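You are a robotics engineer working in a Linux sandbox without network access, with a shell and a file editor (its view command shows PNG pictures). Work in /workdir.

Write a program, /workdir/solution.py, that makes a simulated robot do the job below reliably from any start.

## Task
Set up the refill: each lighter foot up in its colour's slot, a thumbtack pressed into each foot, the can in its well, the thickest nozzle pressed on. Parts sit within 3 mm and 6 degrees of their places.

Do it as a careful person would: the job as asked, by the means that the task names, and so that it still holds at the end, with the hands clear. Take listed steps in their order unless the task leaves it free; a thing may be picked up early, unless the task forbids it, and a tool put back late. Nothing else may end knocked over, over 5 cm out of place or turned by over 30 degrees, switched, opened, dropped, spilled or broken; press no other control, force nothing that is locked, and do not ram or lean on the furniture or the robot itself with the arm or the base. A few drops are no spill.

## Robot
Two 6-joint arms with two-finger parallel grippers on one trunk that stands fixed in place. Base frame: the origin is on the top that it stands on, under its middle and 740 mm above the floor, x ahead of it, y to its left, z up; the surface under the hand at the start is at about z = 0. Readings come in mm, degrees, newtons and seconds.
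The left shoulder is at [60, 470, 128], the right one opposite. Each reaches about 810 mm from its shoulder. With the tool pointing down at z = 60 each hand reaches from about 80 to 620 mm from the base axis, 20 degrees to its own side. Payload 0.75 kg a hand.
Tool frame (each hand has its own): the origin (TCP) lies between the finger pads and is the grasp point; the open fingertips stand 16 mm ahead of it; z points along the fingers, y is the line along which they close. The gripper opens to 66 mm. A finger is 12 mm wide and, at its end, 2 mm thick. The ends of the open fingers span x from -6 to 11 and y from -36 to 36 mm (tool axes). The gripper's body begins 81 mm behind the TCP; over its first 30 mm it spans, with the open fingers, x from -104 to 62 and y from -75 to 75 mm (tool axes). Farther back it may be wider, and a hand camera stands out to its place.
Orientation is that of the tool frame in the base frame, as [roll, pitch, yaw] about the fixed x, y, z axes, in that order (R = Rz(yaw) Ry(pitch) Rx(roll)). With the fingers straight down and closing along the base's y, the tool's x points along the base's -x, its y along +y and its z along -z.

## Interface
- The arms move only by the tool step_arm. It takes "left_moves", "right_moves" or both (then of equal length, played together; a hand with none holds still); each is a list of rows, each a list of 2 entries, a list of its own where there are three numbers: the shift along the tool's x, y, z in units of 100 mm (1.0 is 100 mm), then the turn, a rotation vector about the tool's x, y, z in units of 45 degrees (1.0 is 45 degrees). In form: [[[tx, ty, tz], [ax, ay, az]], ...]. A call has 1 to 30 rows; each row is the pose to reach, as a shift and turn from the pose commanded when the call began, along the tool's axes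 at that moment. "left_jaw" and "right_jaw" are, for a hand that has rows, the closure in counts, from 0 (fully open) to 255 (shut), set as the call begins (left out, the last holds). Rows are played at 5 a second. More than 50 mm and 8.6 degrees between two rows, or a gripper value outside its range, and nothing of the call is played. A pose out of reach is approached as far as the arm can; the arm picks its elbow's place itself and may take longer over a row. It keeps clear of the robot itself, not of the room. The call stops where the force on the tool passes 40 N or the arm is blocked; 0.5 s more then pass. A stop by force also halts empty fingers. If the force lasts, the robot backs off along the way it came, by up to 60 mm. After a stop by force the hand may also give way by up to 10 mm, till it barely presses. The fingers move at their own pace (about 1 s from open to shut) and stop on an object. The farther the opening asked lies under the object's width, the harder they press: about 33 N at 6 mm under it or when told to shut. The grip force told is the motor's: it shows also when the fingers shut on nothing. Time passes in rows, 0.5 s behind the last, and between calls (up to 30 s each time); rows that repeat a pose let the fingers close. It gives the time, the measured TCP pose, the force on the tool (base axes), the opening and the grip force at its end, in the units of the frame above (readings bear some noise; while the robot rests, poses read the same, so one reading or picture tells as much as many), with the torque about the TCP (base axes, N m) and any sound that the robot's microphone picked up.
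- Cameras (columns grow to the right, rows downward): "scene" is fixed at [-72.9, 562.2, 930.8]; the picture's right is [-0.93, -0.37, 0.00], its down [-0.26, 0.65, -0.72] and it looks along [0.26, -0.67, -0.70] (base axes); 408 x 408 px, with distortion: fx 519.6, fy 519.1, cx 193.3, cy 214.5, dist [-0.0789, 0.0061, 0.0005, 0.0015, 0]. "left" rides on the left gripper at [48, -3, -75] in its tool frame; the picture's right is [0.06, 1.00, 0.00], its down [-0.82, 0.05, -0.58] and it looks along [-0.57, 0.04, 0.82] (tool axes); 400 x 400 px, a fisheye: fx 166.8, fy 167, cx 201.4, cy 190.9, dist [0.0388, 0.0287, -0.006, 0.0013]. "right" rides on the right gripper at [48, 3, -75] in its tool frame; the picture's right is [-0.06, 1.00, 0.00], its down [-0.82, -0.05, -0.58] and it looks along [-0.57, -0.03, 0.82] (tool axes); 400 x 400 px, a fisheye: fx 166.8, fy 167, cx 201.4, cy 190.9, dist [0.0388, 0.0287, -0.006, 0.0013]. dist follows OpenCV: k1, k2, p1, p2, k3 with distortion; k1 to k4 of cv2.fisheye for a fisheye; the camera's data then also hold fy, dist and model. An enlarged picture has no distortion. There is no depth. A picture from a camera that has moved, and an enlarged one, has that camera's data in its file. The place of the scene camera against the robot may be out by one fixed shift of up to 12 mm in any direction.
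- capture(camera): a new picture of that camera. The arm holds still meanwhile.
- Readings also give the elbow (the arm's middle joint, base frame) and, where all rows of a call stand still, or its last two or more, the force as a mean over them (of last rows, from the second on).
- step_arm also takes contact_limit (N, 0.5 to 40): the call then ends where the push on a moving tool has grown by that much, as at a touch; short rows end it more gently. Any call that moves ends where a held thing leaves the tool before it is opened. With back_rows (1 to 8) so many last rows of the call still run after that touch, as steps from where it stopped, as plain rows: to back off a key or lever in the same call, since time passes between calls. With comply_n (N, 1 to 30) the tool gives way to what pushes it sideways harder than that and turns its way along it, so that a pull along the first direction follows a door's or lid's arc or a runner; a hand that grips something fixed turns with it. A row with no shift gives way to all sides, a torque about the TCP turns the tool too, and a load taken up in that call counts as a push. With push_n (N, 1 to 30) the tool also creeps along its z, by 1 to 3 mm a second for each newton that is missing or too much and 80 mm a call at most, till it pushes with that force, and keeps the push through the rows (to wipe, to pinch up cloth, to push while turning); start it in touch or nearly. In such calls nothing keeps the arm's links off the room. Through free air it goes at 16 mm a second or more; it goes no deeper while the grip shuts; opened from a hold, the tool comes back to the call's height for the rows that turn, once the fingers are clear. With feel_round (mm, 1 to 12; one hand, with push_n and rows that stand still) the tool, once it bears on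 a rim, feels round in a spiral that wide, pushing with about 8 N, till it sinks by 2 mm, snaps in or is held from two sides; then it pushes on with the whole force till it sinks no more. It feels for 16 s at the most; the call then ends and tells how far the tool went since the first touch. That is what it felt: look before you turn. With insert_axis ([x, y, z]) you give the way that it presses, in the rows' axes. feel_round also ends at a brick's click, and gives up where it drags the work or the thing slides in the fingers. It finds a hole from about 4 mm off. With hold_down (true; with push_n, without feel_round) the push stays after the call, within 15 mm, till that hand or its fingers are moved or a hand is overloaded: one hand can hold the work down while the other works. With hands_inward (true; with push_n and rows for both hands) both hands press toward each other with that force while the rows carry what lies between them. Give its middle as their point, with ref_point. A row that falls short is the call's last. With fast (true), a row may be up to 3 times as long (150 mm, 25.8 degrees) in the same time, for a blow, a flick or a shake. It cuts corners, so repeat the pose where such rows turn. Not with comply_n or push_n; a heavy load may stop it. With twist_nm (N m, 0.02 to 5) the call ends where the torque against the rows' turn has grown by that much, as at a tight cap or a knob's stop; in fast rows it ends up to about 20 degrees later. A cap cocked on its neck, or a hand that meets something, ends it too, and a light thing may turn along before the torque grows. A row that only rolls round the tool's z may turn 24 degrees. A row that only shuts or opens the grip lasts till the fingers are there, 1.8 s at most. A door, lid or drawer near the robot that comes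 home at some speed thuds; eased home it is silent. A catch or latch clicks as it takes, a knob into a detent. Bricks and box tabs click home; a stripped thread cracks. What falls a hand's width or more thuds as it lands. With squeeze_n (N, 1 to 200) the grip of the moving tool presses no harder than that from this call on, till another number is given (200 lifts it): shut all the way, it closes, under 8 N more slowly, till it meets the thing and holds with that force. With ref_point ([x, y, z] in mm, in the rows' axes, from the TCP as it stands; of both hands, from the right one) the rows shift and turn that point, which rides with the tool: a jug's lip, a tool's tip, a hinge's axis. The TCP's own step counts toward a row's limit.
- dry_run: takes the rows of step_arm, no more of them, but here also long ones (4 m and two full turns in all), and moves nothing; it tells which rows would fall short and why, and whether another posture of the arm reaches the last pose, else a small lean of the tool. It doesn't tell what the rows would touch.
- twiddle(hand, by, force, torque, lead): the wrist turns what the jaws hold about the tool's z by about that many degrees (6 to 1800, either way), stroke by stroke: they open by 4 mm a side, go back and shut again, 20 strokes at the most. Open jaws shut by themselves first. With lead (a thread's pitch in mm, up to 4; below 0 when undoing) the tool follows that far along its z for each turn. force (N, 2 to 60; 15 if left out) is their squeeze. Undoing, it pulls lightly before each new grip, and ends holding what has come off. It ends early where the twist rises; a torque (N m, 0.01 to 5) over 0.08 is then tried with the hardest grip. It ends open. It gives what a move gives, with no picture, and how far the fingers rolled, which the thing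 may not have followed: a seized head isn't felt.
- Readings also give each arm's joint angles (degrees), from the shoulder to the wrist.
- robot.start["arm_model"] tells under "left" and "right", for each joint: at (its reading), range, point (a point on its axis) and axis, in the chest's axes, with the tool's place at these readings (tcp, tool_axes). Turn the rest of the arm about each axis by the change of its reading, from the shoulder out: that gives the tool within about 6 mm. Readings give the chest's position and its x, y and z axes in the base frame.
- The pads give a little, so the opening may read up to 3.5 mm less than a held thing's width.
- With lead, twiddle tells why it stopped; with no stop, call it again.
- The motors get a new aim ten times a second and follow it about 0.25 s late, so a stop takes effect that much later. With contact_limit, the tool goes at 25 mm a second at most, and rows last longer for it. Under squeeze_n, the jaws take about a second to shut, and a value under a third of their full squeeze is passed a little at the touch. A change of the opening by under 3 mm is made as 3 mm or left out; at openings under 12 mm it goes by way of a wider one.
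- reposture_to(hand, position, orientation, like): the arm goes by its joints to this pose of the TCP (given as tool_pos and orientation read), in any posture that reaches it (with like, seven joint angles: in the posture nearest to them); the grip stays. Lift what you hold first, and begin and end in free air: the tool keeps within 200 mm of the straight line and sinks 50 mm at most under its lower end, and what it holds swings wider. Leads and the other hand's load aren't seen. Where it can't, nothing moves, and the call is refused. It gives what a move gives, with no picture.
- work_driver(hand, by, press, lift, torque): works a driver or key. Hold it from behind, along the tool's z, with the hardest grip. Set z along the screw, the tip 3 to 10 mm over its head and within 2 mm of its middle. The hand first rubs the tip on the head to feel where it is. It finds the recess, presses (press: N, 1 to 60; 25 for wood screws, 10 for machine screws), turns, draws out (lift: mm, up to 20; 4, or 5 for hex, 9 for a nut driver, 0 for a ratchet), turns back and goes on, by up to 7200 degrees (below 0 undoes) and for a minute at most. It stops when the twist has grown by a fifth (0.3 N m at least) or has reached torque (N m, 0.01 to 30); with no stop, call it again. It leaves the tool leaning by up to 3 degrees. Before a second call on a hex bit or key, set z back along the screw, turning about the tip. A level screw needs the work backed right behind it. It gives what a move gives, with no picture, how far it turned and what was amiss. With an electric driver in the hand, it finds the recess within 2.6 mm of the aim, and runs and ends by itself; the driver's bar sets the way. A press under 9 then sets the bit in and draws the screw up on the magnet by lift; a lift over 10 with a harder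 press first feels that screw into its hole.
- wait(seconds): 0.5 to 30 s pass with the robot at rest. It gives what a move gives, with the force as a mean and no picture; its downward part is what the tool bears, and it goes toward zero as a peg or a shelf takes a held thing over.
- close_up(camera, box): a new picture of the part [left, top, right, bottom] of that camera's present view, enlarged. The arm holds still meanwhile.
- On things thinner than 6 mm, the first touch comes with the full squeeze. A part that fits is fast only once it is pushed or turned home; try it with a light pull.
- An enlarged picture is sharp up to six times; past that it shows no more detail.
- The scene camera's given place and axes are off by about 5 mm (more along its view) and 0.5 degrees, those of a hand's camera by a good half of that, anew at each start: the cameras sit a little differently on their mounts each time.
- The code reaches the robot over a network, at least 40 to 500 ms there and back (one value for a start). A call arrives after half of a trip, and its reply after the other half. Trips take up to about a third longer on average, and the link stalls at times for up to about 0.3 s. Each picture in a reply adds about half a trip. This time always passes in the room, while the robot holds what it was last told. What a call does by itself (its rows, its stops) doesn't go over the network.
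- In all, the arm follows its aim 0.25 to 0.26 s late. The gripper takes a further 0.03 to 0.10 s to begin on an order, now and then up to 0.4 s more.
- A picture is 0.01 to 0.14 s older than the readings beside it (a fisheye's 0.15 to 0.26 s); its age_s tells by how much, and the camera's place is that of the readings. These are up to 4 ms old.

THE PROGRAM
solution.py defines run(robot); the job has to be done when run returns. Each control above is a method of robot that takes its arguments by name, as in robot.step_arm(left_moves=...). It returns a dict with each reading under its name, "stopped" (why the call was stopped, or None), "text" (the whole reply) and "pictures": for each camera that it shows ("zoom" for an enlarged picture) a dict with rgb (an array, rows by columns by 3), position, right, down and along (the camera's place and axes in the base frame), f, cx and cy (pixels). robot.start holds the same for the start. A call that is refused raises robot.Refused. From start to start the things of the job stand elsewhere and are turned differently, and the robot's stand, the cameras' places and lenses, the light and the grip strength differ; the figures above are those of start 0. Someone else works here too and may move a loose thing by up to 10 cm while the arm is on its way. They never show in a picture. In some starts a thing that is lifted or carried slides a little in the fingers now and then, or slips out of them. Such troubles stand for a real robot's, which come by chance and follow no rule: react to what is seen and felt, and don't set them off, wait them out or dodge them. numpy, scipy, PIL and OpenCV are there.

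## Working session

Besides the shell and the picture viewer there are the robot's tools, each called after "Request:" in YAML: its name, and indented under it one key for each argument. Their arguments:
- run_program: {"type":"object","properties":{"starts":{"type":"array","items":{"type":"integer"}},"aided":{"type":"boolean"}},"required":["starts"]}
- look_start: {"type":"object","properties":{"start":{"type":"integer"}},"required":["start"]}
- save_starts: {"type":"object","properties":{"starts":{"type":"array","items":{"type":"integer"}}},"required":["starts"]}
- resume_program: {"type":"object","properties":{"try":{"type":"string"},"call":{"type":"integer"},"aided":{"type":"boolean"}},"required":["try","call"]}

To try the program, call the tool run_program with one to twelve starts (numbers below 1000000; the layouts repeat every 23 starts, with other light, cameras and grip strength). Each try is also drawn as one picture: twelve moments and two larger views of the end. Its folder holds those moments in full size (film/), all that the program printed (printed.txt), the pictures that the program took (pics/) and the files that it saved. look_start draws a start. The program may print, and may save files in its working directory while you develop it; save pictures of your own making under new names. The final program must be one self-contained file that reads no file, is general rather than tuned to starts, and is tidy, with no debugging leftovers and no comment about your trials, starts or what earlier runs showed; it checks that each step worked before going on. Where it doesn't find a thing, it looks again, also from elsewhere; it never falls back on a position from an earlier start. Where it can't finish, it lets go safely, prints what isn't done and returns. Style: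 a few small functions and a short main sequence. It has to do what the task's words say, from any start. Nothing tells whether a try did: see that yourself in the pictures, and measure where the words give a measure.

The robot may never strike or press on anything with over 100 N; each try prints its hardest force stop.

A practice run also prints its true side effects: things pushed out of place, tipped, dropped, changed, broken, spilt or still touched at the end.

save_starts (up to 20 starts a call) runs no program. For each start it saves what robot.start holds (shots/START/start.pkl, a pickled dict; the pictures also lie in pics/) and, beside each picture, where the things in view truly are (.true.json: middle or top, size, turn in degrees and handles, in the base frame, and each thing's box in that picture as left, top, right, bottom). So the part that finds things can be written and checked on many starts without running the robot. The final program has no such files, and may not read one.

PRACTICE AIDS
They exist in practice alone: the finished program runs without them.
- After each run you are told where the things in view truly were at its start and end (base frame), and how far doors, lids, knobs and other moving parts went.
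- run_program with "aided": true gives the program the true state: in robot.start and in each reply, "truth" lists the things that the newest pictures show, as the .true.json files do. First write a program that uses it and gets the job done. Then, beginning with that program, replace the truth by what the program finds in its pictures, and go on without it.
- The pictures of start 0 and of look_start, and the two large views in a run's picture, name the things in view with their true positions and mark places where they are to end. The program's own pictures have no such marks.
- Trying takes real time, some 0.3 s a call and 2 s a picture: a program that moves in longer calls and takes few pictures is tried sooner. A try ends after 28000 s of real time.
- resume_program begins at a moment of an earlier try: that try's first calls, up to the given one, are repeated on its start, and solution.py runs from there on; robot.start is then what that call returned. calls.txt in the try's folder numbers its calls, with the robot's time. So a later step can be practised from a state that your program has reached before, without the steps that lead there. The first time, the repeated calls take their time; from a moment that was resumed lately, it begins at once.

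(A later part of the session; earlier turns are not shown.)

```bash
cd /workdir && cp -r src tmp/src_054 && for s in 54 82 83 56 71 87 88 89 90 91; do echo "== $s"; d=runs/054_start$s; f=$(find $d -name log.txt | head -1); grep -E 'PRINT|SHORT|TRAVEL FAILED|draw_in|Traceback|end real' $f | cut -c1-170; done
```

```text
== 54
 169 #96     SHORT right [-1.9  3.2 26.3  2.3 -1.2  0.6] [  65.6   36.    60.4  -13.1   56.6 -163. ] [-10. 241. 157.] head48 lean32 roll180 [ 0.4  0.6 -5.7]
 216 #124    SHORT right [-6.9 -3.7  3.8 -6.  -0.  -2.1] [  7.2 -15.7  93.8   3.7 102.2   2.8] [ -38. -260.  300.] head-1 lean0 roll0 [3.9 1.4 2.1]
 251 #143     SHORT right [ 6.1  3.3 19.3  1.6 -1.2 -0.8] [ 62.6  36.5  71.1   5.5  72.1 108.8] [-71. 164.  65.] head126 lean8 roll180 [ 0.2  0.7 -4.6]
 264 #148    SHORT right [-5.7 -5.9 -3.3 -6.9 -0.9  1.4] [ 31.3  -1.1 122.4  -2.9  60.9 -61.2] [ -40. -159.   70.] head-90 lean8 roll180 [ 5.9  4.3 -1.4]
 950 #589    SHORT right [  3.2  -7.6 -17.1  -3.3   1.1  -1. ] [55.6 21.2 69.6 -6.9 78.6 31.1] [  8.  88. 171.] head20 lean10 roll0 [-5.8 -7.8 -4. ]
1601 #962    SHORT right [ 1.6  3.3 18.1  2.1 -1.3 -0.2] [ 61.5  20.4  83.5 -22.8  68.1  65.6] [ -3.  88. 149.] head3 lean23 roll0 [ 0.6  0.1 -4. ]
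1897 #1130    SHORT right [-2.1  0.3 -9.7 -6.2  0.3  2.7] [  14.5   16.9   90.5   20.2   96.8 -150.9] [  27. -149.  130.] head160 lean30 roll0 [-6.6 -1.8 -1.6]
2180 #1318  PRINT The refill is set up.
2180 #1318  end real 1587 cpu 83
== 82
1416 #766    SHORT right [ 0.8  0.2 18.5  1.3 -0.8 -0. ] [ 58.2  25.6  75.4  -1.8  81.3 -31.7] [  7.  92. 134.] head-114 lean1 roll180 [ 2.   2.4 -3.5]
1615 #864  PRINT Trouble: the green thumbtack on the purple lighter isn't in the hand.
2436 #1255    SHORT right [ 2.4  4.  17.5  2.3 -1.6 -0.2] [ 54.8  16.3  86.9  -1.9  79.1 -35.2] [  6.  43. 148.] head44 lean1 roll0 [ 0.7  1.6 -3.4]
2533 #1293     SHORT right [-2.9  6.4 20.   2.1 -0.7  0.4] [68.3 33.1 77.6 -0.8 56.7 -3. ] [-47. 200.  66.] head72 lean15 roll0 [ 0.8  1.7 -3.8]
2811 #1425    SHORT right [ 2.7  2.3 18.2  2.  -1.2 -0.2] [58.  23.4 76.2 -1.8 82.1 58.3] [  7.  88. 147.] head44 lean1 roll0 [ 1.2  0.2 -3.1]
3781 #1905  PRINT The refill is set up.
3781 #1905  end real 2807 cpu 143
== 83
   3 #2  draw_in left [ 64.4  49.2  12.1   0.  119.1  64.1] [288.  -6. 223.] head96 lean0 roll180
 226 #109     SHORT right [ 0.9  2.4 21.   1.8 -1.   0.2] [ 60.2  38.   68.1  -2.9  66.7 -76.9] [-19. 174.  65.] head46 lean12 roll180 [ 0.   1.9 -5.3]
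 817 #432    SHORT right [ 2.4  2.9 19.1  1.1 -1.1 -0. ] [ 48.1  23.4  78.3   0.5  82.5 -43.3] [  6.  44. 136.] head-170 lean0 roll180 [ 0.1  1.1 -4.2]
 848 #446   SHORT left [-2.3  3.8 20.2 -1.2 -1.4 -0.1] [ 47.1  19.9  66.   39.1  58.6 -53.5] [ 11. 148. 310.] head-90 lean53 roll0 [ 1.1 -1.3 -4. ]
1189 #599  PRINT Trouble: the right hand has lost its hold.
1228 #628  PRINT Trouble: the green thumbtack on the purple lighter isn't in its place.
1761 #894     SHORT right [ 0.7  4.5 19.5  2.  -0.4  0.1] [ 75.6  36.1  71.    0.8  77.5 119.6] [-178.  190.   65.] head-158 lean0 roll180 [ 0.7  3.  -4.4]
3053 #1525  PRINT The refill is set up.
3053 #1525  end real 2139 cpu 127
== 56
  64 #37   SHORT right [ 1.2  0.7  2.9 -5.3 -8.3  0.4] [ 38.5  24.   59.2  13.7  93.7 132.5] [ 52.  37. 232.] head90 lean12 roll180 [10.7  8.2  3.9]
  86 #49   SHORT right [-17.2 -10.6   8.9  -7.9   4.   -1.4] [  7.3 -16.3  96.4   2.6  96.8   8.9] [ -36. -265.  300.] head-1 lean0 roll0 [ 0.4  0.8 -2.9]
 192 #95     SHORT right [ 1.9  2.  21.4  2.3 -1.  -0.1] [ 70.1  32.1  61.6 -10.1  76.4  22.7] [-83. 196. 161.] head49 lean15 roll0 [ 1.5  1.6 -5.7]
 234 #120   SHORT right [ -7.  -18.1  -3.3  -5.8   2.6  -2. ] [ 35.5  32.6  69.1  -7.1  85.3 -25.2] [101. -60.  91.] head-120 lean12 roll180 [-8.2 -5.4 -0.9]
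 320 #169    SHORT right [-16.2  11.9 -10.   -2.5   0.9  -1. ] [-28.4   4.4 123.5  28.7  83.3  41.4] [ -47. -323.   86.] head96 lean40 roll180 [ 0.2 -0.9  3.2]
 370 #191    SHORT right [17.5 13.8 11.4  0.7  0.   6.9] [ 68.7   5.9 120.5 -66.1  58.6 112.7] [ -1. -10. 130.] head0 lean50 roll0 [-0.3  1.6  2.5]
 434 #226    SHORT right [  0.4 -17.1 -20.6  -6.6   2.   -3.1] [39.8 23.1 67.6  5.7 94.6 37.4] [ 37. -13. 165.] head180 lean11 roll180 [-7.8 -6.7 -3. ]
 463 #239    SHORT right [-1.6  1.1  6.3 -5.7  2.2  2.6] [ 44.9  12.1  92.8  -2.4  71.1 -42.2] [  6.  -6. 143.] head90 lean0 roll0 [6.7 6.1 0.8]
 490 #251    SHORT right [ -2.   -0.8 -13.1  -3.8  -5.3  -2.1] [ 37.3  27.2  63.1   7.8 102.8  37.2] [ 37. -12. 167.] head180 lean11 roll180 [-9.  -6.7 -3.1]
 540 #276     SHORT right [ 3.4  2.  -3.4 -1.9 -6.8  2.9] [ 55.2 -23.4 135.2   2.2  72.2 123.2] [-192. -128.  118.] head-66 lean0 roll0 [3.2 4.4 1.9]
 645 #337    SHORT right [20.8 11.4 17.7  0.7  0.1  5.5] [ 72.    8.2 105.3 -59.8  66.8 101.5] [ -1.  40. 190.] head0 lean50 roll0 [-1.1 -3.   0.1]
 705 #371    SHORT right [  1.9 -14.4 -22.8  -6.5   2.2  -3.1] [44.2 30.3 55.5  5.9 98.5 42.7] [ 37.  37. 164.] head-180 lean11 roll180 [-8.7 -8.7 -4.8]
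 732 #383    SHORT right [-0.8  0.9  9.4 -5.5  1.2  2.6] [ 49.3  19.6  82.5  -2.2  74.5 -37.8] [  6.  44. 143.] head90 lean0 roll0 [6.8 8.8 0.5]
 762 #397    SHORT right [ -1.   -0.  -14.7  -3.3  -5.6  -2.1] [ 41.8  35.8  48.3   8.9 108.3  43.3] [ 38.  38. 166.] head-180 lean12 roll180 [-8.3 -7.6 -3.6]
 806 #416    SHORT right [-13.4  12.2 -13.5  -3.5   0.9  -1.3] [-27.8  14.6 108.5  31.4  85.7  47.4] [  24. -348.   86.] head92 lean40 roll180 [1.2 0.  2.5]
 854 #436    SHORT right [17.4 12.5 18.2  0.4  0.1  5.8] [ 73.7  16.6  93.4 -58.5  70.1  99.9] [ -1.  90. 190.] head-0 lean50 roll0 [-1.4 -4.1  0.4]
 917 #471    SHORT right [  4.1 -10.1 -21.4  -5.8   1.4  -2.5] [55.9 20.5 70.7 -8.1 76.3 35.3] [  8.  88. 170.] head20 lean10 roll0 [-3.9 -5.3 -2.2]
1040 #522     SHORT right [10.  15.5 12.9  1.8 -4.2  5.4] [ 74.9  32.3  72.8 -42.2  61.8  76.2] [-30. 212. 130.] head19 lean42 roll0 [-2.6 -7.6 -0.4]
1093 #545     SHORT right [-0.6  2.2 19.5  1.4 -0.9 -0.3] [ 73.5  40.8  75.2 -50.6  48.6  80.7] [-20. 220.  58.] head20 lean42 roll0 [ 3.5 10.6 -3.9]
1112 #550    SHORT right [-12.5 -16.4 -22.   -9.9  -4.9   2.9] [  33.8    0.5  118.7   27.2   99.  -152. ] [-181. -120.  130.] head-180 lean42 roll0 [3.8 2.6 0.1]
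1151 #572    SHORT right [-12.   -8.2  -2.   -7.6  -3.2  -4.9] [  6.7 -12.   90.2   3.1 106.2   5.7] [ -36. -265.  300.] head-1 lean0 roll0 [-4.7 -0.2 -5.2]
1192 #593    SHORT right [-8.3 -5.6 -6.5 -8.3  3.9  0.1] [ 20.9   9.9 108.8   2.7  56.7 -71.9] [  60. -161.   70.] head90 lean0 roll180 [-5.7 -1.8  0. ]
1226 #611    SHORT right [-22.4   6.6  -8.1  -8.8   2.4   1.1] [ -9.7  15.7 115.1  48.3  69.9  54.1] [  54. -223.   70.] head89 lean40 roll180 [ 5.7 -1.  -2.4]
1294 #638    SHORT right [13.  13.9 12.8 -0.4  2.   4.7] [ 70.3   2.8 121.7 -71.9  60.5 114.8] [ -5.  -9. 160.] head-0 lean54 roll0 [0.5 1.4 3. ]
1397 #692    SHORT right [ -1.4  -5.7 -11.   -8.5   0.9  -1.4] [ 44.2  11.3  88.2   0.8  75.7 -47.4] [  5.  -6. 157.] head90 lean0 roll0 [-4.8 -3.3 -0.8]
1449 #718    SHORT right [-0.   2.6 -0.  -1.7 -7.5  1.4] [ 57.    0.9 102.9 -25.   65.3  66.6] [-22. -12. 175.] head0 lean30 roll0 [4.1 6.7 0.9]
1485 #734   SHORT right [-11.7 -11.9 -12.1  -3.9   4.3  -0.7] [ 26.9   0.  116.1   2.2  71.2  24.1] [ -39. -167.   91.] head180 lean12 roll180 [1.8 0.7 1.5]
1537 #758    SHORT right [-3.8 -0.1 -8.  -8.8  3.7  0.2] [ 20.1   8.7 110.1   3.5  56.7 -73.1] [  60. -161.   70.] head90 lean0 roll180 [-6.  -1.8 -2. ]
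1574 #779    SHORT right [-22.8   6.7  -8.   -9.    2.5   0.9] [-10.   15.5 115.6  48.8  69.7  53.7] [  52. -224.   70.] head88 lean40 roll180 [ 7.  -2.  -2.3]
1627 #800    SHORT right [12.9 14.1 12.7 -0.4  1.8  4.7] [ 72.8  10.5 111.  -69.5  63.6 112.7] [ -4.  41. 160.] head-0 lean54 roll0 [0.3 1.  2.8]
1725 #853    SHORT right [ -2.2  -5.6 -11.7  -8.6   0.2  -1.3] [ 48.5  18.7  77.4   0.9  79.  -42.7] [  6.  45. 156.] head90 lean0 roll0 [-4.4 -4.7 -1.7]
1773 #878    SHORT right [-0.4  3.1 -0.7 -1.  -7.7  1.3] [ 60.9   9.1  92.3 -25.4  69.5  69.2] [-21.  38. 174.] head0 lean30 roll0 [4.8 8.  1. ]
1796 #889   SHORT left [ 0.4  1.5 18.2 -1.6 -1.   0.5] [ 47.8  18.4  67.9  38.   57.3 -53.9] [ 10. 149. 310.] head-90 lean53 roll0 [-0.3 -0.7 -2.8]
1807 #892   SHORT right [ -7.1  -9.8 -10.3  -4.1   4.2  -2. ] [22.8  7.4 93.1  1.4 87.2 20.7] [  32. -163.  160.] head-180 lean12 roll180 [-5.7 -1.8 -2.2]
1822 #898    SHORT right [ 3.  15.1  7.4 -6.1 -1.  -0.4] [ 51.  -20.9 156.9 -68.8  29.  -73. ] [ -66. -157.   70.] head0 lean40 roll180 [ 2.5  4.2 -0.4]
1870 #916    SHORT right [-2.   7.1 -1.3 -0.9 -6.2 -2.7] [ 70.2  15.1  96.6 -57.3  59.   93.8] [ -4.  92. 160.] head-0 lean54 roll0 [-2.3 -6.9  0.4]
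1974 #967    SHORT right [ -1.   -5.  -13.6  -8.3   0.2  -1.3] [ 52.6  26.9  64.    0.1  84.  -37.9] [  5.  95. 157.] head90 lean0 roll0 [-5.9 -7.4 -1.8]
2025 #995    SHORT right [ 2.4  2.9 17.8  1.6 -1.3 -0.8] [ 54.2  32.   64.1  -5.4  87.1 -35.2] [  7.  92. 141.] head9 lean1 roll0 [-0.8 -0.7 -3.4]
2033 #997    SHORT right [-0.3  3.4  1.7 -0.6 -8.1  1.4] [ 64.1  18.   80.1 -25.3  74.1  71. ] [-21.  89. 173.] head0 lean30 roll0 [ 4.9  9.2 -0.1]
2526 #1229   SHORT right [ -2.   -6.  -18.3  -3.2   2.1  -3.8] [39.9 23.7 66.6  3.  97.1 37.3] [ 37. -12. 167.] head-180 lean11 roll180 [-10.3  -9.5   3.8]
2661 #1315  PRINT The refill is set up.
2661 #1315  end real 1864 cpu 80
== 71
   2 #2  draw_in left [ 64.2  46.1  18.1   0.1 116.7  63.9] [288.  -2. 224.] head113 lean1 roll180
  96 #46  SHORT right [ 0.7 13.8 12.5  2.8 -3.4  0.9] [  9.4 -15.4  95.2   0.7 104.2  13.6] [ -39. -250.  300.] head1 lean0 roll0 [ 0.2  0.8 -3.9]
 115 #53  SHORT left [ -8.9  -7.6 -11.3  -4.2   2.7  -3.9] [ 79.1  19.4  71.7 -23.2  60.5  40.7] [-120.  111.  209.] head-50 lean35 roll0 [-1.9  8.7 -2.2]
 133 #62  SHORT left [ 3.3  6.6  5.7  0.4 -4.9  4. ] [ 47.7  11.4  93.4  45.4  48.6 -62.1] [-27. 197. 198.] head-90 lean45 roll0 [ 7.  -6.9  1.5]
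 143 #66  SHORT left [-3.6 -0.8  1.6 -6.2 -2.2  1.7] [ 58.8   4.3 101.3  28.6  33.2  94.2] [-78. 178. 197.] head-80 lean50 roll180 [ 3.8 -6.2 -0.7]
 155 #70  SHORT left [  4.2  -2.8 -11.   -3.2  -4.7   4.5] [ 38.2  30.2  58.2  44.1  82.1 -71.8] [ 46. 200. 209.] head-110 lean45 roll0 [-8.1  6.  -3. ]
 234 #119   SHORT left [-12.  -10.9   5.4  -4.    4.9   0. ] [74.8 11.4 75.6  6.5 95.1 79.4] [-212.  233.  232.] head180 lean12 roll180 [-1.8  7.  -3.4]
 414 #218    SHORT right [-10.3  -8.4 -16.    0.1   1.2  -2.9] [ 61.8   2.2 118.7 -60.6  48.9 103.2] [ -1. -10. 130.] head0 lean50 roll0 [0.4 0.9 3.2]
 840 #542   SHORT left [-4.5 -0.5 19.  -2.3 -0.7 -0.7] [ 48.1  16.6  69.9  39.5  53.8 -48.4] [  6. 146. 310.] head-91 lean54 roll0 [-0.4  0.3 -4. ]
1055 #641   SHORT left [-4.5 -0.7 18.8 -2.2 -1.  -0.6] [ 43.2   9.5  85.9  46.4  50.8 -60. ] [  6. 197. 280.] head-91 lean54 roll0 [ 0.4 -0.8 -3.8]
1122 #681    SHORT right [-3.6 10.2 18.7  2.5 -0.6  0.6] [70.2 31.7 80.5  3.5 69.5 29.3] [-146.  164.   57.] head104 lean1 roll0 [-0.1  0.1 -5.1]
1408 #841    SHORT right [ 6.5  1.8 17.8  1.5 -0.5 -0.1] [70.4 32.3 79.2  2.9 71.3 29.6] [-136.  156.   57.] head-106 lean1 roll180 [-0.4  0.5 -4.9]
1638 #968   SHORT left [-5.4 -0.  20.5 -2.4 -0.7 -0.8] [ 47.9  16.7  70.1  39.9  53.9 -49.1] [  6. 148. 310.] head-91 lean54 roll0 [ 0.3 -0.9 -3.8]
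1914 #1133   SHORT left [-3.8 -0.6 19.3 -2.2 -1.1 -0.6] [ 43.2   9.3  86.2  46.7  50.6 -60.6] [  6. 197. 280.] head-91 lean54 roll0 [ 1.5 -1.2 -3.9]
1977 #1164    SHORT left [ 6.4 10.8  7.3 -0.7 -4.1  5.6] [ 47.1  -6.3 115.2  57.   44.9 -74. ] [-90. 260. 220.] head-90 lean53 roll0 [ 5.3 -5.7  1.5]
2036 #1202    SHORT left [ -6.2 -11.4  -8.2  -6.1   0.5  -0.6] [62.6 14.3 70.8 -2.6 96.4 66.2] [-90. 260. 220.] head-0 lean0 roll0 [-3.4  6.8 -4.1]
2085 #1223    SHORT left [ 6.7 12.2  6.4 -0.7 -4.2  5.6] [ 47.2  -6.1 114.8  56.9  45.1 -73.6] [-90. 260. 220.] head-90 lean53 roll0 [ 4.2 -4.8  0.5]
2104 #1233   SHORT left [ -6.9 -12.7  -7.5  -6.    0.3  -1. ] [62.3 14.1 71.3 -2.5 96.2 66.4] [-90. 260. 220.] head-0 lean0 roll0 [-2.5  5.8 -3.3]
2162 #1259    SHORT left [ 5.9 11.8  6.3 -0.3 -4.2  5.5] [ 47.1  -6.2 115.1  57.6  44.8 -74.4] [-90. 260. 220.] head-90 lean53 roll0 [ 5.3 -4.   0.2]
2216 #1295    SHORT left [ -4.7 -11.6  -7.8  -6.2   0.6  -0.9] [62.8 14.2 71.1 -2.7 96.3 66.7] [-90. 260. 220.] head-0 lean0 roll0 [-3.   8.  -4.4]
2282 #1329    SHORT left [ 7.  11.1  7.  -0.5 -4.1  5.7] [ 47.1  -6.3 115.2  57.3  45.  -74.2] [-90. 260. 220.] head-90 lean53 roll0 [ 3.1 -4.7  0. ]
2398 #1419   SHORT left [ -5.8 -11.7  -7.8  -6.3   0.3  -0.9] [62.5 14.4 70.8 -2.6 96.6 66.5] [-90. 260. 220.] head-0 lean0 roll0 [-3.6  8.2 -3.8]
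2408 #1423  PRINT The refill is set up.
2408 #1423  end real 1715 cpu 89
== 87
 916 #606    SHORT right [ 2.1  2.6 18.   1.5 -1.1  0. ] [ 53.8  30.8  66.7  -1.1  83.4 -42.1] [  6.  95. 134.] head-68 lean0 roll180 [ 0.8  0.5 -4.4]
1421 #901    TRAVEL FAILED right [-241.   58.   49.] head45 lean39 roll180 now [-180.   41.  199.] head34 lean42 roll180 [ 90.4 -13.5 120.3 -43.7  54.6 -69.5] goal [ -4. 
1421 #901  PRINT Trouble: the right hand has lost its hold.
1661 #1028  PRINT Trouble: the right hand has lost its hold.
1694 #1057  PRINT Trouble: the green thumbtack on the yellow lighter isn't in its place.
1863 #1149  PRINT Trouble: the green thumbtack on the yellow lighter isn't as it was.
2519 #1474    SHORT right [ 3.4  4.1 18.   2.  -1.7 -0. ] [38.7 31.1 76.6 17.1 81.2 17.7] [35. 32. 94.] head149 lean20 roll180 [-0.2  0.9 -4.8]
2740 #1577    TRAVEL FAILED right [35. 22. 85.] head151 lean27 roll180 now [ 36.  21. 157.] head152 lean27 roll180 [35.2 28.7 66.6 23.  95.7 33.2] goal [29. 28. 85.] head
2740 #1577  PRINT Trouble: the right hand has lost its hold.
3605 #2074  PRINT The refill is set up.
3605 #2074  end real 2834 cpu 418
== 88
 116 #57  SHORT left [  1.7   2.9 -17.9   0.7  -0.3   0.6] [62.5 17.  74.2  9.9 56.7 35.1] [-65. 135. 212.] head-80 lean35 roll0 [-5.1  8.2 -2.8]
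 143 #68  SHORT left [  6.1   1.5 -10.6   6.9   1.4  -0.6] [ 38.6  25.3  70.4  46.3  71.3 -86.6] [ 46. 200. 209.] head-110 lean45 roll0 [-8.3  6.9 -3.3]
 153 #72  SHORT left [-9.2  6.1 18.4  6.4 -2.7  1.9] [-2.3 -0.6 88.8  1.9 96.4 -5. ] [ 36. 644. 260.] head1 lean0 roll0 [ 6.9 -0.6  1. ]
 246 #130   SHORT left [ 3.4 -3.3 -3.2  6.6  0.6  0. ] [61.3  9.2 79.6 -1.3 86.4 60. ] [-90. 260. 220.] head1 lean0 roll0 [-3.3  6.  -2.6]
 250 #131   SHORT left [-19.2   5.6   6.1   2.    3.9   0.7] [ 0.1 -3.3 89.3 -2.1 91.4 -1.7] [ 36. 644. 260.] head1 lean0 roll0 [8.1 0.7 2.5]
 332 #175     SHORT right [ 0.2  5.6 18.8  1.4 -1.3  0.7] [ 41.1  39.   66.3  -4.5  81.4 125.6] [95. 18. 65.] head-84 lean8 roll0 [ 1.2  1.2 -4.6]
 490 #273    SHORT left [-10.5   6.1  16.8   3.6  -3.1   2.8] [ -0.6   1.   76.7  -0.8 106.8  -3.8] [ 36. 644. 310.] head1 lean0 roll0 [ 9.  -0.1  4.5]
 743 #408    SHORT left [-10.1   5.   13.5   4.6  -2.3   3.3] [ -1.4   0.7  76.4   0.4 106.8  -4.7] [ 36. 644. 310.] head1 lean0 roll0 [7.  0.  2.4]
 824 #442   SHORT left [-10.3   5.   10.5   4.8  -1.9   3.5] [ -1.6   0.6  76.    0.6 107.   -5. ] [ 36. 644. 310.] head1 lean0 roll0 [6.6 0.2 1.6]
 876 #470    SHORT right [ -6.2  -4.  -16.5   0.2   1.2   0.1] [ 69.3  14.1  89.7 -50.9  65.9  86.6] [ -1.  90. 190.] head0 lean50 roll0 [-0.3 -0.7  1.2]
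 947 #517    SHORT left [-8.5  6.2  7.5  5.6 -1.9  3.4] [ -1.8  -0.8  82.9   1.3 101.5  -5.5] [ 36. 644. 280.] head1 lean0 roll0 [8.6 0.9 2.9]
1010 #547   SHORT left [-6.3  4.5  8.7  5.8 -1.9  3.1] [ -2.3  -1.3  83.7   1.5 101.2  -5.7] [ 36. 644. 280.] head1 lean0 roll0 [ 6.3 -0.3  1.3]
1072 #587  PRINT Trouble: the green thumbtack on the purple lighter isn't in the hand.
1414 #800   SHORT left [-13.1   5.2  16.5   3.9  -2.7   3.2] [ -1.    1.3  76.2  -0.3 106.6  -4.5] [ 36. 644. 310.] head1 lean0 roll0 [ 8.7 -0.8  3.9]
1567 #882    SHORT left [-10.    2.9  11.9   4.8  -2.1   3.2] [ -1.9   0.5  76.3   0.6 106.9  -5.1] [ 36. 644. 310.] head1 lean0 roll0 [ 8.7 -0.6  4.6]
1651 #926   SHORT left [11.   2.3 14.7  0.9 -1.1  1.8] [ 58.6  34.9  68.3 -15.1  77.1 -92.9] [ 23. 226.  91.] head30 lean12 roll180 [-6.2  9.9 -1.6]
1666 #932   SHORT left [ 0.3  0.6 -5.3  3.9 -7.3 -0.1] [58.7 15.  71.3  4.1 95.6 58.2] [-90. 260. 220.] head1 lean0 roll0 [  6.  -10.    2.9]
1740 #966     SHORT right [ 5.6 -2.3 21.2  1.5 -1.2 -0.5] [ 46.8  45.2  65.6  44.3  47.8 -72.1] [ 59. 219.  60.] head94 lean42 roll0 [ 8.   8.8 -4.2]
1938 #1073    SHORT left [-6.2  4.7  6.4  5.8 -1.7  2.9] [ -2.2  -1.4  83.3   1.5 101.4  -5.3] [ 36. 644. 280.] head1 lean0 roll0 [8.2 1.2 2.5]
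2012 #1116   SHORT left [ 3.8  1.3 17.9 -0.7 -1.6  1.2] [ 44.1  12.1  82.9  42.   56.  -64.9] [ 10. 197. 280.] head-89 lean53 roll0 [ 1.  -0.9 -4. ]
2017 #1117   SHORT left [-8.9  5.8  7.2  5.8 -1.6  3.3] [ -2.   -0.9  82.9   1.5 101.3  -5.6] [ 36. 644. 280.] head1 lean0 roll0 [7.9 0.5 3.2]
2079 #1146    SHORT left [-14.5  -0.5  -5.1   5.9  -1.2  -5.2] [ 45.9  -8.3 119.1  60.9  39.5 -83.3] [-90. 260. 220.] head-90 lean53 roll0 [ 5.6 -4.9  0.7]
2131 #1183    SHORT left [12.   1.7  2.9  4.3 -5.6  2.8] [60.7 13.  75.7  2.8 91.8 56.9] [-90. 260. 220.] head1 lean0 roll0 [-3.4  5.4 -1.9]
2177 #1202    SHORT left [15.5 -9.3  1.1 -2.4 -2.6  0.3] [63.  13.7 74.1 -2.7 96.7 61.4] [-90. 260. 220.] head-130 lean0 roll180 [-4.7  7.4 -4.2]
2184 #1204    SHORT left [-13.7  -1.   -5.8   6.1  -0.9  -4.7] [ 45.7  -8.5 119.2  61.3  39.8 -84.1] [-90. 260. 220.] head-90 lean53 roll0 [ 5.8 -5.4 -0.1]
2204 #1215   SHORT left [12.7 -0.1  3.2  4.6 -5.6  2.6] [60.6 12.4 76.6  3.  91.3 56.8] [-90. 260. 220.] head1 lean0 roll0 [-3.9  7.5 -3.7]
2348 #1291    SHORT right [ -6.5  -8.  -16.1   0.8   0.8  -0.8] [ 63.4 -13.  129.2 -70.   55.8 101.3] [-11. -75. 190.] head-0 lean61 roll0 [2.9 5.  0.4]
2361 #1295    SHORT left [-13.4  -1.1  -6.4   5.7  -1.3  -5.1] [ 45.9  -8.6 119.   60.3  39.7 -82.5] [-90. 260. 220.] head-90 lean53 roll0 [ 6.3 -5.7  0.6]
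2482 #1382    SHORT left [13.5  1.5  2.9  4.6 -5.8  3. ] [60.7 12.7 76.   3.2 91.6 56.7] [-90. 260. 220.] head1 lean0 roll0 [-3.3  5.9 -4.2]
2547 #1417    SHORT left [-13.9  -1.5  -5.7   6.   -1.2  -4.9] [ 45.7  -8.5 119.2  61.1  39.8 -83.6] [-90. 260. 220.] head-90 lean53 roll0 [ 5.3 -4.7  1.3]
2657 #1508   SHORT left [12.7  0.8  2.4  4.4 -5.5  2.8] [60.7 12.7 76.   2.8 91.7 56.9] [-90. 260. 220.] head1 lean0 roll0 [-3.5  7.2 -4.4]
2666 #1512  PRINT The refill is set up.
2666 #1512  end real 1909 cpu 96
== 89
 452 #280    SHORT right [ 4.2  3.  17.3  1.7 -1.5  0.2] [ 53.6  31.9  80.3   6.5  66.9 -54.3] [-20. 160.  57.] head104 lean8 roll0 [ 0.9  1.7 -4. ]
1200 #805     SHORT right [ 3.   2.1 19.6  1.5 -1.1 -0.1] [ 54.7  35.4  73.8   7.5  61.3 -30.3] [ -4. 205.  64.] head82 lean15 roll0 [ 1.   1.6 -4.4]
1794 #1164    SHORT right [ 1.7  3.  18.5  1.8 -1.5 -0.1] [48.  22.8 77.3 -0.2 83.3 47.7] [  8.  90. 148.] head54 lean1 roll0 [ 0.6  1.4 -3.7]
2032 #1298  PRINT Trouble: the black nozzle on the blue can isn't in the hand.
2269 #1480    SHORT left [  3.   -3.6 -19.2   1.5   0.9   0. ] [ 53.9  33.   37.9  32.2  64.1 -40.1] [  1. 117. 310.] head-91 lean53 roll0 [-7.9  9.6 -5.7]
2338 #1520   SHORT left [  2.5  -0.6 -19.4   1.4   0.8   0.5] [ 54.5  34.7  61.   42.5  44.1 -58.1] [  9. 100. 174.] head-90 lean53 roll0 [0.2 0.1 2.3]
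2409 #1590   SHORT left [-0.2  5.9 17.1 -0.9 -0.7  0.1] [ 54.2  33.2  51.7  35.   54.6 -46.9] [  3. 117. 267.] head-90 lean53 roll0 [  8.3 -11.9   1.5]
2428 #1603  PRINT The refill is set up.
2428 #1603  end real 1718 cpu 98
== 90
  55 #30  SHORT right [ 0.4  2.6 -6.3  3.6  5.4  1.4] [51.2  4.7 83.  -3.3 89.8 -1.8] [-33.  -8. 229.] head50 lean0 roll0 [-3.2 -5.2 -3.9]
  86 #45  SHORT right [10.6  8.6 13.3  1.4 -5.7  1. ] [  9.5 -15.5  95.6   2.9 103.9   5.5] [ -30. -248.  300.] head1 lean0 roll0 [ 1.1  1.4 -4.6]
 143 #69  SHORT left [  4.1   1.8 -10.2   6.1   0.6  -0.2] [ 38.3  25.9  69.6  46.5  71.8 -85. ] [ 46. 200. 209.] head-110 lean45 roll0 [-7.7  5.8 -2.6]
 152 #73  SHORT left [-8.4  4.1 15.8  5.1 -2.5  1.5] [-2.  -1.1 88.8  1.7 96.  -4. ] [ 40. 643. 260.] head1 lean0 roll0 [ 6.8 -0.1  1.2]
 209 #112   SHORT right [11.3  4.5  2.4  3.7 -6.2  1.6] [ 11.9 -14.4  92.6   1.  106.9   7.9] [ -30. -248.  300.] head1 lean0 roll0 [ 0.9  0.3 -4. ]
 245 #128   SHORT left [-16.5   6.3   5.8   1.6   2.6   0.6] [ 0.2 -3.  89.  -1.5 92.3 -1.1] [ 40. 643. 260.] head1 lean0 roll0 [7.3 0.5 2.4]
 347 #174    SHORT right [-4.7 -3.1 -8.4  5.9  6.2 -1.5] [ 78.4 -11.2 108.8   6.8  90.3 148.3] [-257.  -43.  190.] head-165 lean12 roll180 [1.6 4.3 1.1]
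 421 #224    SHORT right [-17.6   3.1 -13.9   0.1   1.7  -1.8] [ 61.3   1.2 120.9 -61.7  46.9  96.6] [ -1. -10. 130.] head-0 lean50 roll0 [-0.2 -1.8  1.6]
 487 #267    SHORT left [-9.4  5.5 15.3  3.  -2.2  2. ] [ -0.6   0.1  77.5  -0.2 105.5  -2.8] [ 40. 643. 310.] head1 lean0 roll0 [ 7.2 -0.1  3.4]
 654 #366    SHORT right [-16.4   3.2 -14.1   1.    0.8  -0.9] [ 65.2   4.6 103.2 -51.3  58.4  83. ] [ -1.  40. 190.] head0 lean50 roll0 [-2.1 -3.  -0.2]
 731 #414    SHORT right [-4.1 -0.6  7.7  5.2 -3.2 -0.1] [ 48.6  24.9  73.    2.2  86.2 -45.6] [  6.  44. 142.] head90 lean0 roll0 [6.8 8.6 1.5]
 834 #465    SHORT right [-15.6   2.4 -17.8   0.6   1.3  -0.8] [ 68.2  12.8  91.8 -50.6  62.5  82.6] [ -1.  90. 190.] head0 lean50 roll0 [0.1 0.2 3.4]
 976 #546     SHORT right [-16.7  -5.6  -3.1   2.7   7.8  -2.1] [ 84.5 -11.8 133.6  -6.   58.5 159.5] [-258.  -64.   76.] head-77 lean0 roll0 [-0.2 -0.2  3.1]
1072 #603    SHORT right [-17.9   0.  -18.   -0.5   0.9  -1.3] [ 63.2   1.5 121.6 -66.   48.9 102.1] [ -4. -10. 130.] head-0 lean54 roll0 [-0.8 -2.5  1.8]
1139 #651    SHORT left [-12.6   5.4  16.3   2.9  -2.4   2.3] [ -0.6   0.9  76.7  -0.3 105.9  -3. ] [ 40. 643. 310.] head1 lean0 roll0 [ 6.6 -0.1  2.1]
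1272 #728    SHORT right [-4.1 -1.5 -6.2  4.5  6.1 -0.2] [ 68.  -13.7 129.5  -4.7  64.6  37. ] [-179.  -78.  100.] head30 lean0 roll0 [-1.2 -4.6 -1.3]
1304 #750    SHORT right [ -5.3 -13.9 -13.4   0.7   4.1   3.3] [113.1 -20.2 138.8 -40.2  76.7 -68. ] [-247.  -94.  130.] head15 lean40 roll180 [-2.2  3.8  0.3]
1347 #770    SHORT right [ 5.9  1.4 -5.   1.7  6.3  0.9] [ 72.1   5.8 109.3 -64.1  63.5  98.8] [ -4.  40. 190.] head0 lean54 roll0 [-2.4 -5.9  0.3]
1504 #869     SHORT right [-2.2  1.5 -4.7  4.6  3.4 -2.7] [ 24.8  21.5  89.8   2.2  76.6 107.6] [  81. -125.   75.] head-179 lean12 roll0 [-3.9 -1.7  1. ]
1544 #891    SHORT right [-5.3 -1.5 -7.   6.8 -0.4  0.3] [ 30.5   0.3 121.2 -11.7  51.  -55.8] [  17. -161.   70.] head0 lean12 roll0 [ 6.1  3.6 -1.7]
1615 #929    SHORT right [-16.2   0.3 -20.6  -0.4   1.5  -0.7] [ 69.6  14.5  97.  -58.2  59.6  92.9] [ -3.  91. 160.] head0 lean54 roll0 [-0.7 -1.   3.3]
1819 #1052    SHORT left [-8.8  1.9 -2.7  4.9 -1.3 -3.7] [ 46.7  -8.4 119.2  60.2  39.1 -81.4] [-90. 260. 220.] head-90 lean53 roll0 [ 5.1 -4.7  0.5]
1947 #1124   SHORT left [ 2.5  3.6 21.5  1.2 -0.1  1.4] [ 65.   32.7  66.2 -14.7  81.8 -85.8] [-36. 201. 130.] head30 lean12 roll180 [  5.1 -10.5  -0.9]
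1961 #1130   SHORT left [ 1.1  0.7 -3.4  2.7 -5.9  0.8] [59.5 14.9 71.8  3.2 94.9 58.5] [-90. 260. 220.] head1 lean0 roll0 [ 5.2 -9.   3. ]
2001 #1150     SHORT right [ 1.   2.2 18.   1.4 -0.9  0. ] [60.8 35.7 74.5  3.1 46.2 -4.4] [-14. 210.  65.] head61 lean23 roll0 [ 3.4  5.5 -3.5]
2019 #1167    SHORT right [ 4.3  0.2 18.7  1.4 -0.8 -0.2] [ 71.3  32.7  81.7 -11.1  45.5  29.9] [-83. 212.  57.] head44 lean23 roll0 [ 0.8  4.2 -4.5]
2061 #1183    SHORT right [-12.9  -3.9   0.1   5.1   5.6   3.1] [  80.5   14.2   88.1  -35.3   53.  -129.9] [-126.  183.  190.] head43 lean40 roll180 [0.3 1.1 1.7]
2106 #1201    SHORT right [  5.1  -7.4 -18.5  -0.    5.    4.4] [ 69.3 -11.2 130.  -71.7  63.8 107.1] [-13. -74. 190.] head-0 lean61 roll0 [ 2.4  6.3 -0.6]
2427 #1405  PRINT The refill is set up.
2427 #1405  end real 1740 cpu 99
== 91
 410 #196     SHORT right [-16.6   6.3  -8.4   0.9   3.6   1.6] [ 63.3  -4.5 133.3 -47.7  43.2  94.8] [-67. -60.  74.] head3 lean32 roll0 [-0.6 -0.5  4. ]
 412 #199  PRINT Trouble: the green thumbtack on the yellow lighter isn't as it was.
 581 #282    SHORT right [-9.  15.7 -3.7  0.   1.9  1. ] [ 63.8   1.9 122.6 -65.7  50.  107. ] [ -1. -10. 130.] head-0 lean50 roll0 [-0.4 -2.6  2.3]
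1486 #747  PRINT Trouble: the green thumbtack on the yellow lighter isn't as it was.
1766 #864     SHORT left [ 2.5 -3.4 17.7 -1.5 -1.3 -0.1] [  49.1   37.6   68.1    1.1   74.8 -152.8] [ 42. 239.  63.] head-91 lean0 roll180 [ 1.5 -1.8 -4. ]
1799 #884    SHORT left [ 2.6 -4.7 17.4 -1.8 -1.2 -0.1] [57.5 36.  72.3  1.  71.5 57. ] [-21. 199.  56.] head-57 lean1 roll0 [ 1.2 -1.2 -3.4]
1865 #914    SHORT right [-1.7  4.5 20.8  1.7 -0.6  0.4] [ 77.2  42.4  71.9 -44.3  62.9 -84.5] [-48. 203.  55.] head1 lean41 roll180 [ 1.8  6.3 -3.6]
1998 #990    SHORT right [ 2.2  2.4 17.8  1.8 -1.5  0. ] [49.3 21.4 79.9 -0.3 78.9 50.2] [  9.  40. 146.] head20 lean1 roll0 [ 2.   0.8 -3.5]
3054 #1517  PRINT The refill is set up.
3054 #1517  end real 2193 cpu 138
```

```bash
cd /workdir && cat fin.py; python fin.py 054 -13; ls runs/054_start82
```

```text
import sys,glob,cv2,numpy as np,os
ims=[]
for d in sorted(glob.glob('runs/%s_start*'%sys.argv[1]),key=lambda d:int(d.split('start')[1])):
    f=sorted(glob.glob(d+'/pics/*zoom.png'),key=lambda p:int(os.path.basename(p).split('_')[0]))
    a=cv2.resize(cv2.imread(f[int(sys.argv[2]) if len(sys.argv)>2 else -14]),(320,320),interpolation=cv2.INTER_AREA)[::-1,::-1].copy()
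    a=np.clip(a*(170/np.percentile(a,85)),0,255).astype(np.uint8)
    cv2.putText(a,d.split('start')[1],(4,22),0,.8,(0,0,0),4);cv2.putText(a,d.split('start')[1],(4,22),0,.8,(0,255,255),2);ims.append(a)
while len(ims)%4: ims.append(ims[0]*0)
cv2.imwrite('tmp/a.png',np.vstack([np.hstack(ims[i:i+4]) for i in range(0,len(ims),4)]))
calls.txt
film
film.png
log.txt
pics
printed.txt
shots.pkl
solution.py
views.pkl
```

View /workdir/tmp/a.png

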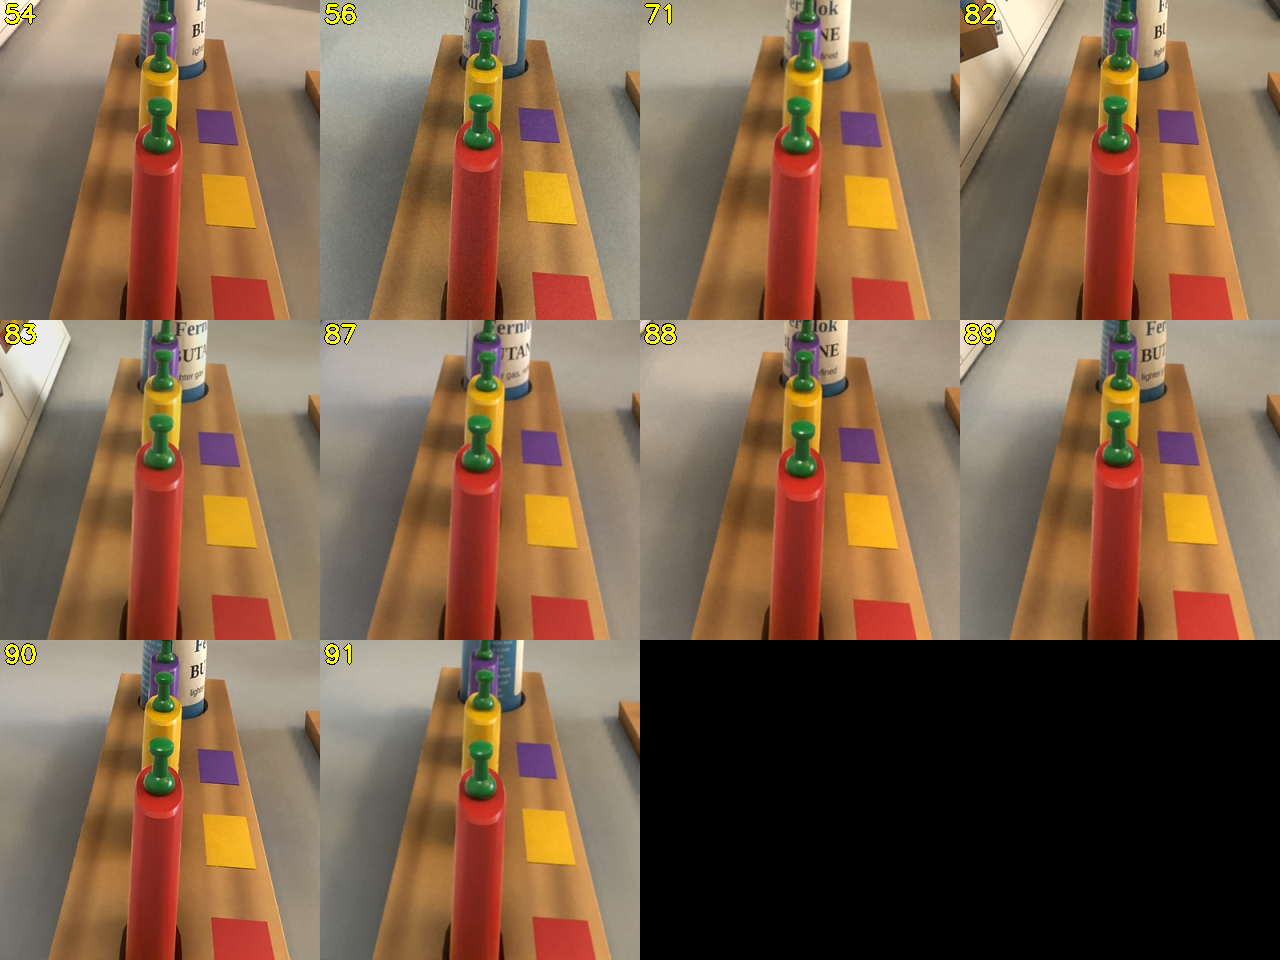

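```bash
cd /workdir && cat lg.sh; grep -n -A28 '^1[12][0-9][0-9] #5[7-9][0-9]' runs/054_start83/log.txt | grep -v SHORT | sed -n 1,50p | cut -c1-230; echo; grep -n -B22 -A12 '1661 #1028  PRINT' runs/054_start87/log.txt | cut -c1-230
```

```text
#!/bin/bash
# lg.sh start [from-regex] : compact log of the newest run of that start
f=$(ls -d /workdir/runs/*_start$1 | tail -1)/log.txt
sed -n "/${2:-survey}/,\$p" $f | sed 's/  */ /g; s/\[ /[/g; s/-0\. /0 /g; s/-0\.\]/0]/g; s/\. / /g; s/\.\]/]/g' | cut -c1-230
175:1124 #570    push 3.8:2(0.3,-0.3) 2.5:3(-0.4,-0.4) 0.3:2(-0.0,-0.2) -0.5:9 lat [-0.6 -0.2] F [-5.1 -0.8  8.9] w 23.8
176:1127 #572    grip 6.0/33N/2
177:1129 #573    = None [  31. -189.   13.] head46 lean40 roll180 w6.0
178:1129 #573   insert tack purple lighter
179:1156 #585    refit@47 lighter [ 6.  -9.6 86.5] tilt[-0.  0.] yaw3 0.95 moved [-0.2  0.1 -2.9] dz-1.6
180:1156 #587    refit@49 thumbta [  6.2  -8.5 110.1] tilt[-0.3 -0.1] yaw0 0.87 moved [ 1.3  0.3 -0.9] dz-0.2
181:1179 #592    close_in 5 [0.3 0.4 0.7] [ 0.2 -0.1 -0.3]
182:1179 #594    refit@51 thumbta [ 5.6 -9.9 98.9] tilt[2.6 0.3] yaw0 0.87 moved [-0.2  0.1  0.2] dz0.5
183:1185 #595    close_in 1 [-0.2  0.2  0. ] [-0.1 -0.3  0. ]
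184:1185 #597    refit@53 thumbta [  5.9 -10.   99.4] tilt[-2.1  0.1] yaw-0 0.88 moved [-0.4 -0.2  0.1] dz-1.5
185:1189 #599    ** right stopped in row 2 (right hand): the held thing left the tool;  thud [ -5.2  -8.1 111.8] [0.2 0.  2.4]
186:1189 #599    !! the right hand has lost its hold
187:1189 #599  PRINT Trouble: the right hand has lost its hold.
188-1195 #603  install tack purple lighter
189-1195 #603   make_way blue can
190-1195 #603   inspect tack purple lighter
191-1207 #612    refit@55 thumbta [ 6.6 -9.6 88.7] tilt[-5.6  1.2] yaw0 0.00 moved [ 0.5  0.1 -0.8] dz-0.5
192-1218 #620    refit@57 thumbta [  6.  -10.3  89.9] tilt[-2.5  5.8] yaw0 0.00 moved [-0.1 -0.6  0.5] dz0.3
193-1228 #628    refit@59 thumbta [ 5.6 -9.7 89.7] tilt[1.9 2. ] yaw-0 0.00 moved [-0.5  0.   0.2] dz-0.3
194-1228 #628    !! the green thumbtack on the purple lighter isn't in its place
195-1228 #628  PRINT Trouble: the green thumbtack on the purple lighter isn't in its place.
196-1232 #630  install tack purple lighter
197-1232 #630   make_way blue can
198-1251 #638   spot@61 []
199-1251 #638   survey 0 0 0 0
200-1364 #700    spot@62 ['[-175.7   25.   127.3] tilt[0. 0.] yaw0 0.96']
201-1370 #704    refit@63 can [-176.6   23.9  127.3] tilt[0. 0.] yaw0 0.95 moved [-0.9 -1.1  0. ] dz0.0
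202-1370 #704    = None 
203-       green thumbtack on the purple lighter: [-229.2  152.3    4.4] down14 | [-175.4  189.8    4.4] down-45 | [-17.5  20.3  40.4] down2
204-       green thumbtack on the yellow lighter: [-175.4  189.8    4.4] down-45 | [-17.5  20.3  40.4] down2
205-       green thumbtack on the red lighter: [-17.5  20.3  40.4] down2
206-       blue can: [-176.6   23.9  127.3] tilt[0. 0.] yaw0
207-       black nozzle on the blue can: [-162.2  -61.2   -0. ] tilt[ 0. -0.] yaw0
208-1382 #708   spot@64 ['[-229.3  151.9    4.4] down12 0.93']
209-1382 #708   clear_away tack purple lighter
210-1389 #710    easiest_grasp tack purple lighter
211-1389 #712     = <right open24> 3.57 
212-1389 #712    pick tack purple lighter <right open24>
213-1399 #716     refit@65 thumbta [-229.1  151.8    4.5] down12 0.96 moved [ 0.2 -0.1  0. ] dz0.0
214-1399 #716     spot@66 ['[-229.1  151.8    4.5] down12 0.96']
215-1426 #724     close_in 5 [-0.  -0.5  0.8] [ 0.2 -0.2  0. ]

333-1548 #976    spot@73 ['[-176.6  -43.3  127.3] tilt[0. 0.] yaw-0 0.96']
334-1552 #980    refit@74 can [-176.9  -42.7  127.3] tilt[ 0. -0.] yaw0 0.98 moved [-0.3  0.6  0. ] dz0.0
335-1552 #980    = None 
336-       green thumbtack on the yellow lighter: [-351.4   10.3    4.4] down18 | [108.6 -36.7   4.4] down101
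337-       green thumbtack on the red lighter: [108.6 -36.7   4.4] down101
338-       blue can: [-176.9  -42.7  127.3] tilt[ 0. -0.] yaw0
339-       black nozzle on the blue can: [  58.8 -135.9    3.8] down92 | [-126.9  -57.3    3.8] down-112 | [   8.6 -114.4    5.8] down-8
340-1562 #984   spot@75 ['[-350.5   10.8    4.4] down18 0.93']
341-1562 #985   pick tack yellow lighter <right open24>
342-1593 #993    refit@76 thumbta [-350.7   10.2    4.4] down18 0.94 moved [-0.2 -0.6 -0. ] dz0.0
343-1593 #993    spot@77 ['[-350.7   10.2    4.4] down18 0.94']
344-1609 #999    close_in 3 [-0.1 -0.1  0.1] [-0.   0.1 -0. ]
345-1613 #1003    push 3.7:3(0.3,0.1) 2.6:3(-0.1,-0.4) 1.2:3(-0.6,-0.3) 0.9:8 lat [-0.8  0.1] F [-0.4 -2.4  8.3] w 23.8
346-1617 #1006    grip 7.8/23N/4
347-1619 #1007    = None [-366.    5.   14.] head18 lean40 roll180 w7.8
348-1619 #1007   insert tack yellow lighter
349-1651 #1020    refit@78 lighter [ 5.8 40.8 87.7] tilt[-0.  -0.1] yaw-0 0.97 moved [-0.2  0.1 -1. ] dz-0.6
350-1651 #1022    refit@80 thumbta [  8.3  42.4 112.8] tilt[-0.2 -0.2] yaw-0 0.89 moved [0.4 0.1 0. ] dz-0.4
351-1658 #1024    close_in 2 [-0.2 -0.  -0.3] [ 0.  -0.1 -0.3]
352-1658 #1026    refit@82 thumbta [  6.  41. 100.] tilt[0.7 0.1] yaw0 0.91 moved [ 0.   0.1 -0.3] dz-0.4
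353-1661 #1028    ** right stopped in row 2 (right hand): the held thing left the tool;  None [ -4.6  40.2 110.3] [-0.1  0.9  0.1]
354-1661 #1028    !! the right hand has lost its hold
355:1661 #1028  PRINT Trouble: the right hand has lost its hold.
356-1666 #1032  install tack yellow lighter
357-1666 #1032   make_way blue can
358-1666 #1032   inspect tack yellow lighter
359-1676 #1041    refit@84 thumbta [ 6.2 38.7 98.9] tilt[-0.3  0.2] yaw0 0.19 moved [ 0.2 -2.  10.2] dz-4.9
360-1684 #1049    refit@86 thumbta [ 5.4 36.8 98.3] tilt[1.  0.8] yaw-0 0.19 moved [-0.6 -3.8  9.6] dz-4.6
361-1694 #1057    refit@88 thumbta [ 4.5 38.6 99.2] tilt[ 4.3 -2.9] yaw0 0.18 moved [-1.5 -2.1 10.5] dz-4.6
362-1694 #1057    !! the green thumbtack on the yellow lighter isn't in its place
363-1694 #1057  PRINT Trouble: the green thumbtack on the yellow lighter isn't in its place.
364-1696 #1059  install tack yellow lighter
365-1696 #1059   make_way blue can
366-1712 #1066   spot@90 []
367-1712 #1066   survey 0 0 0 0
```

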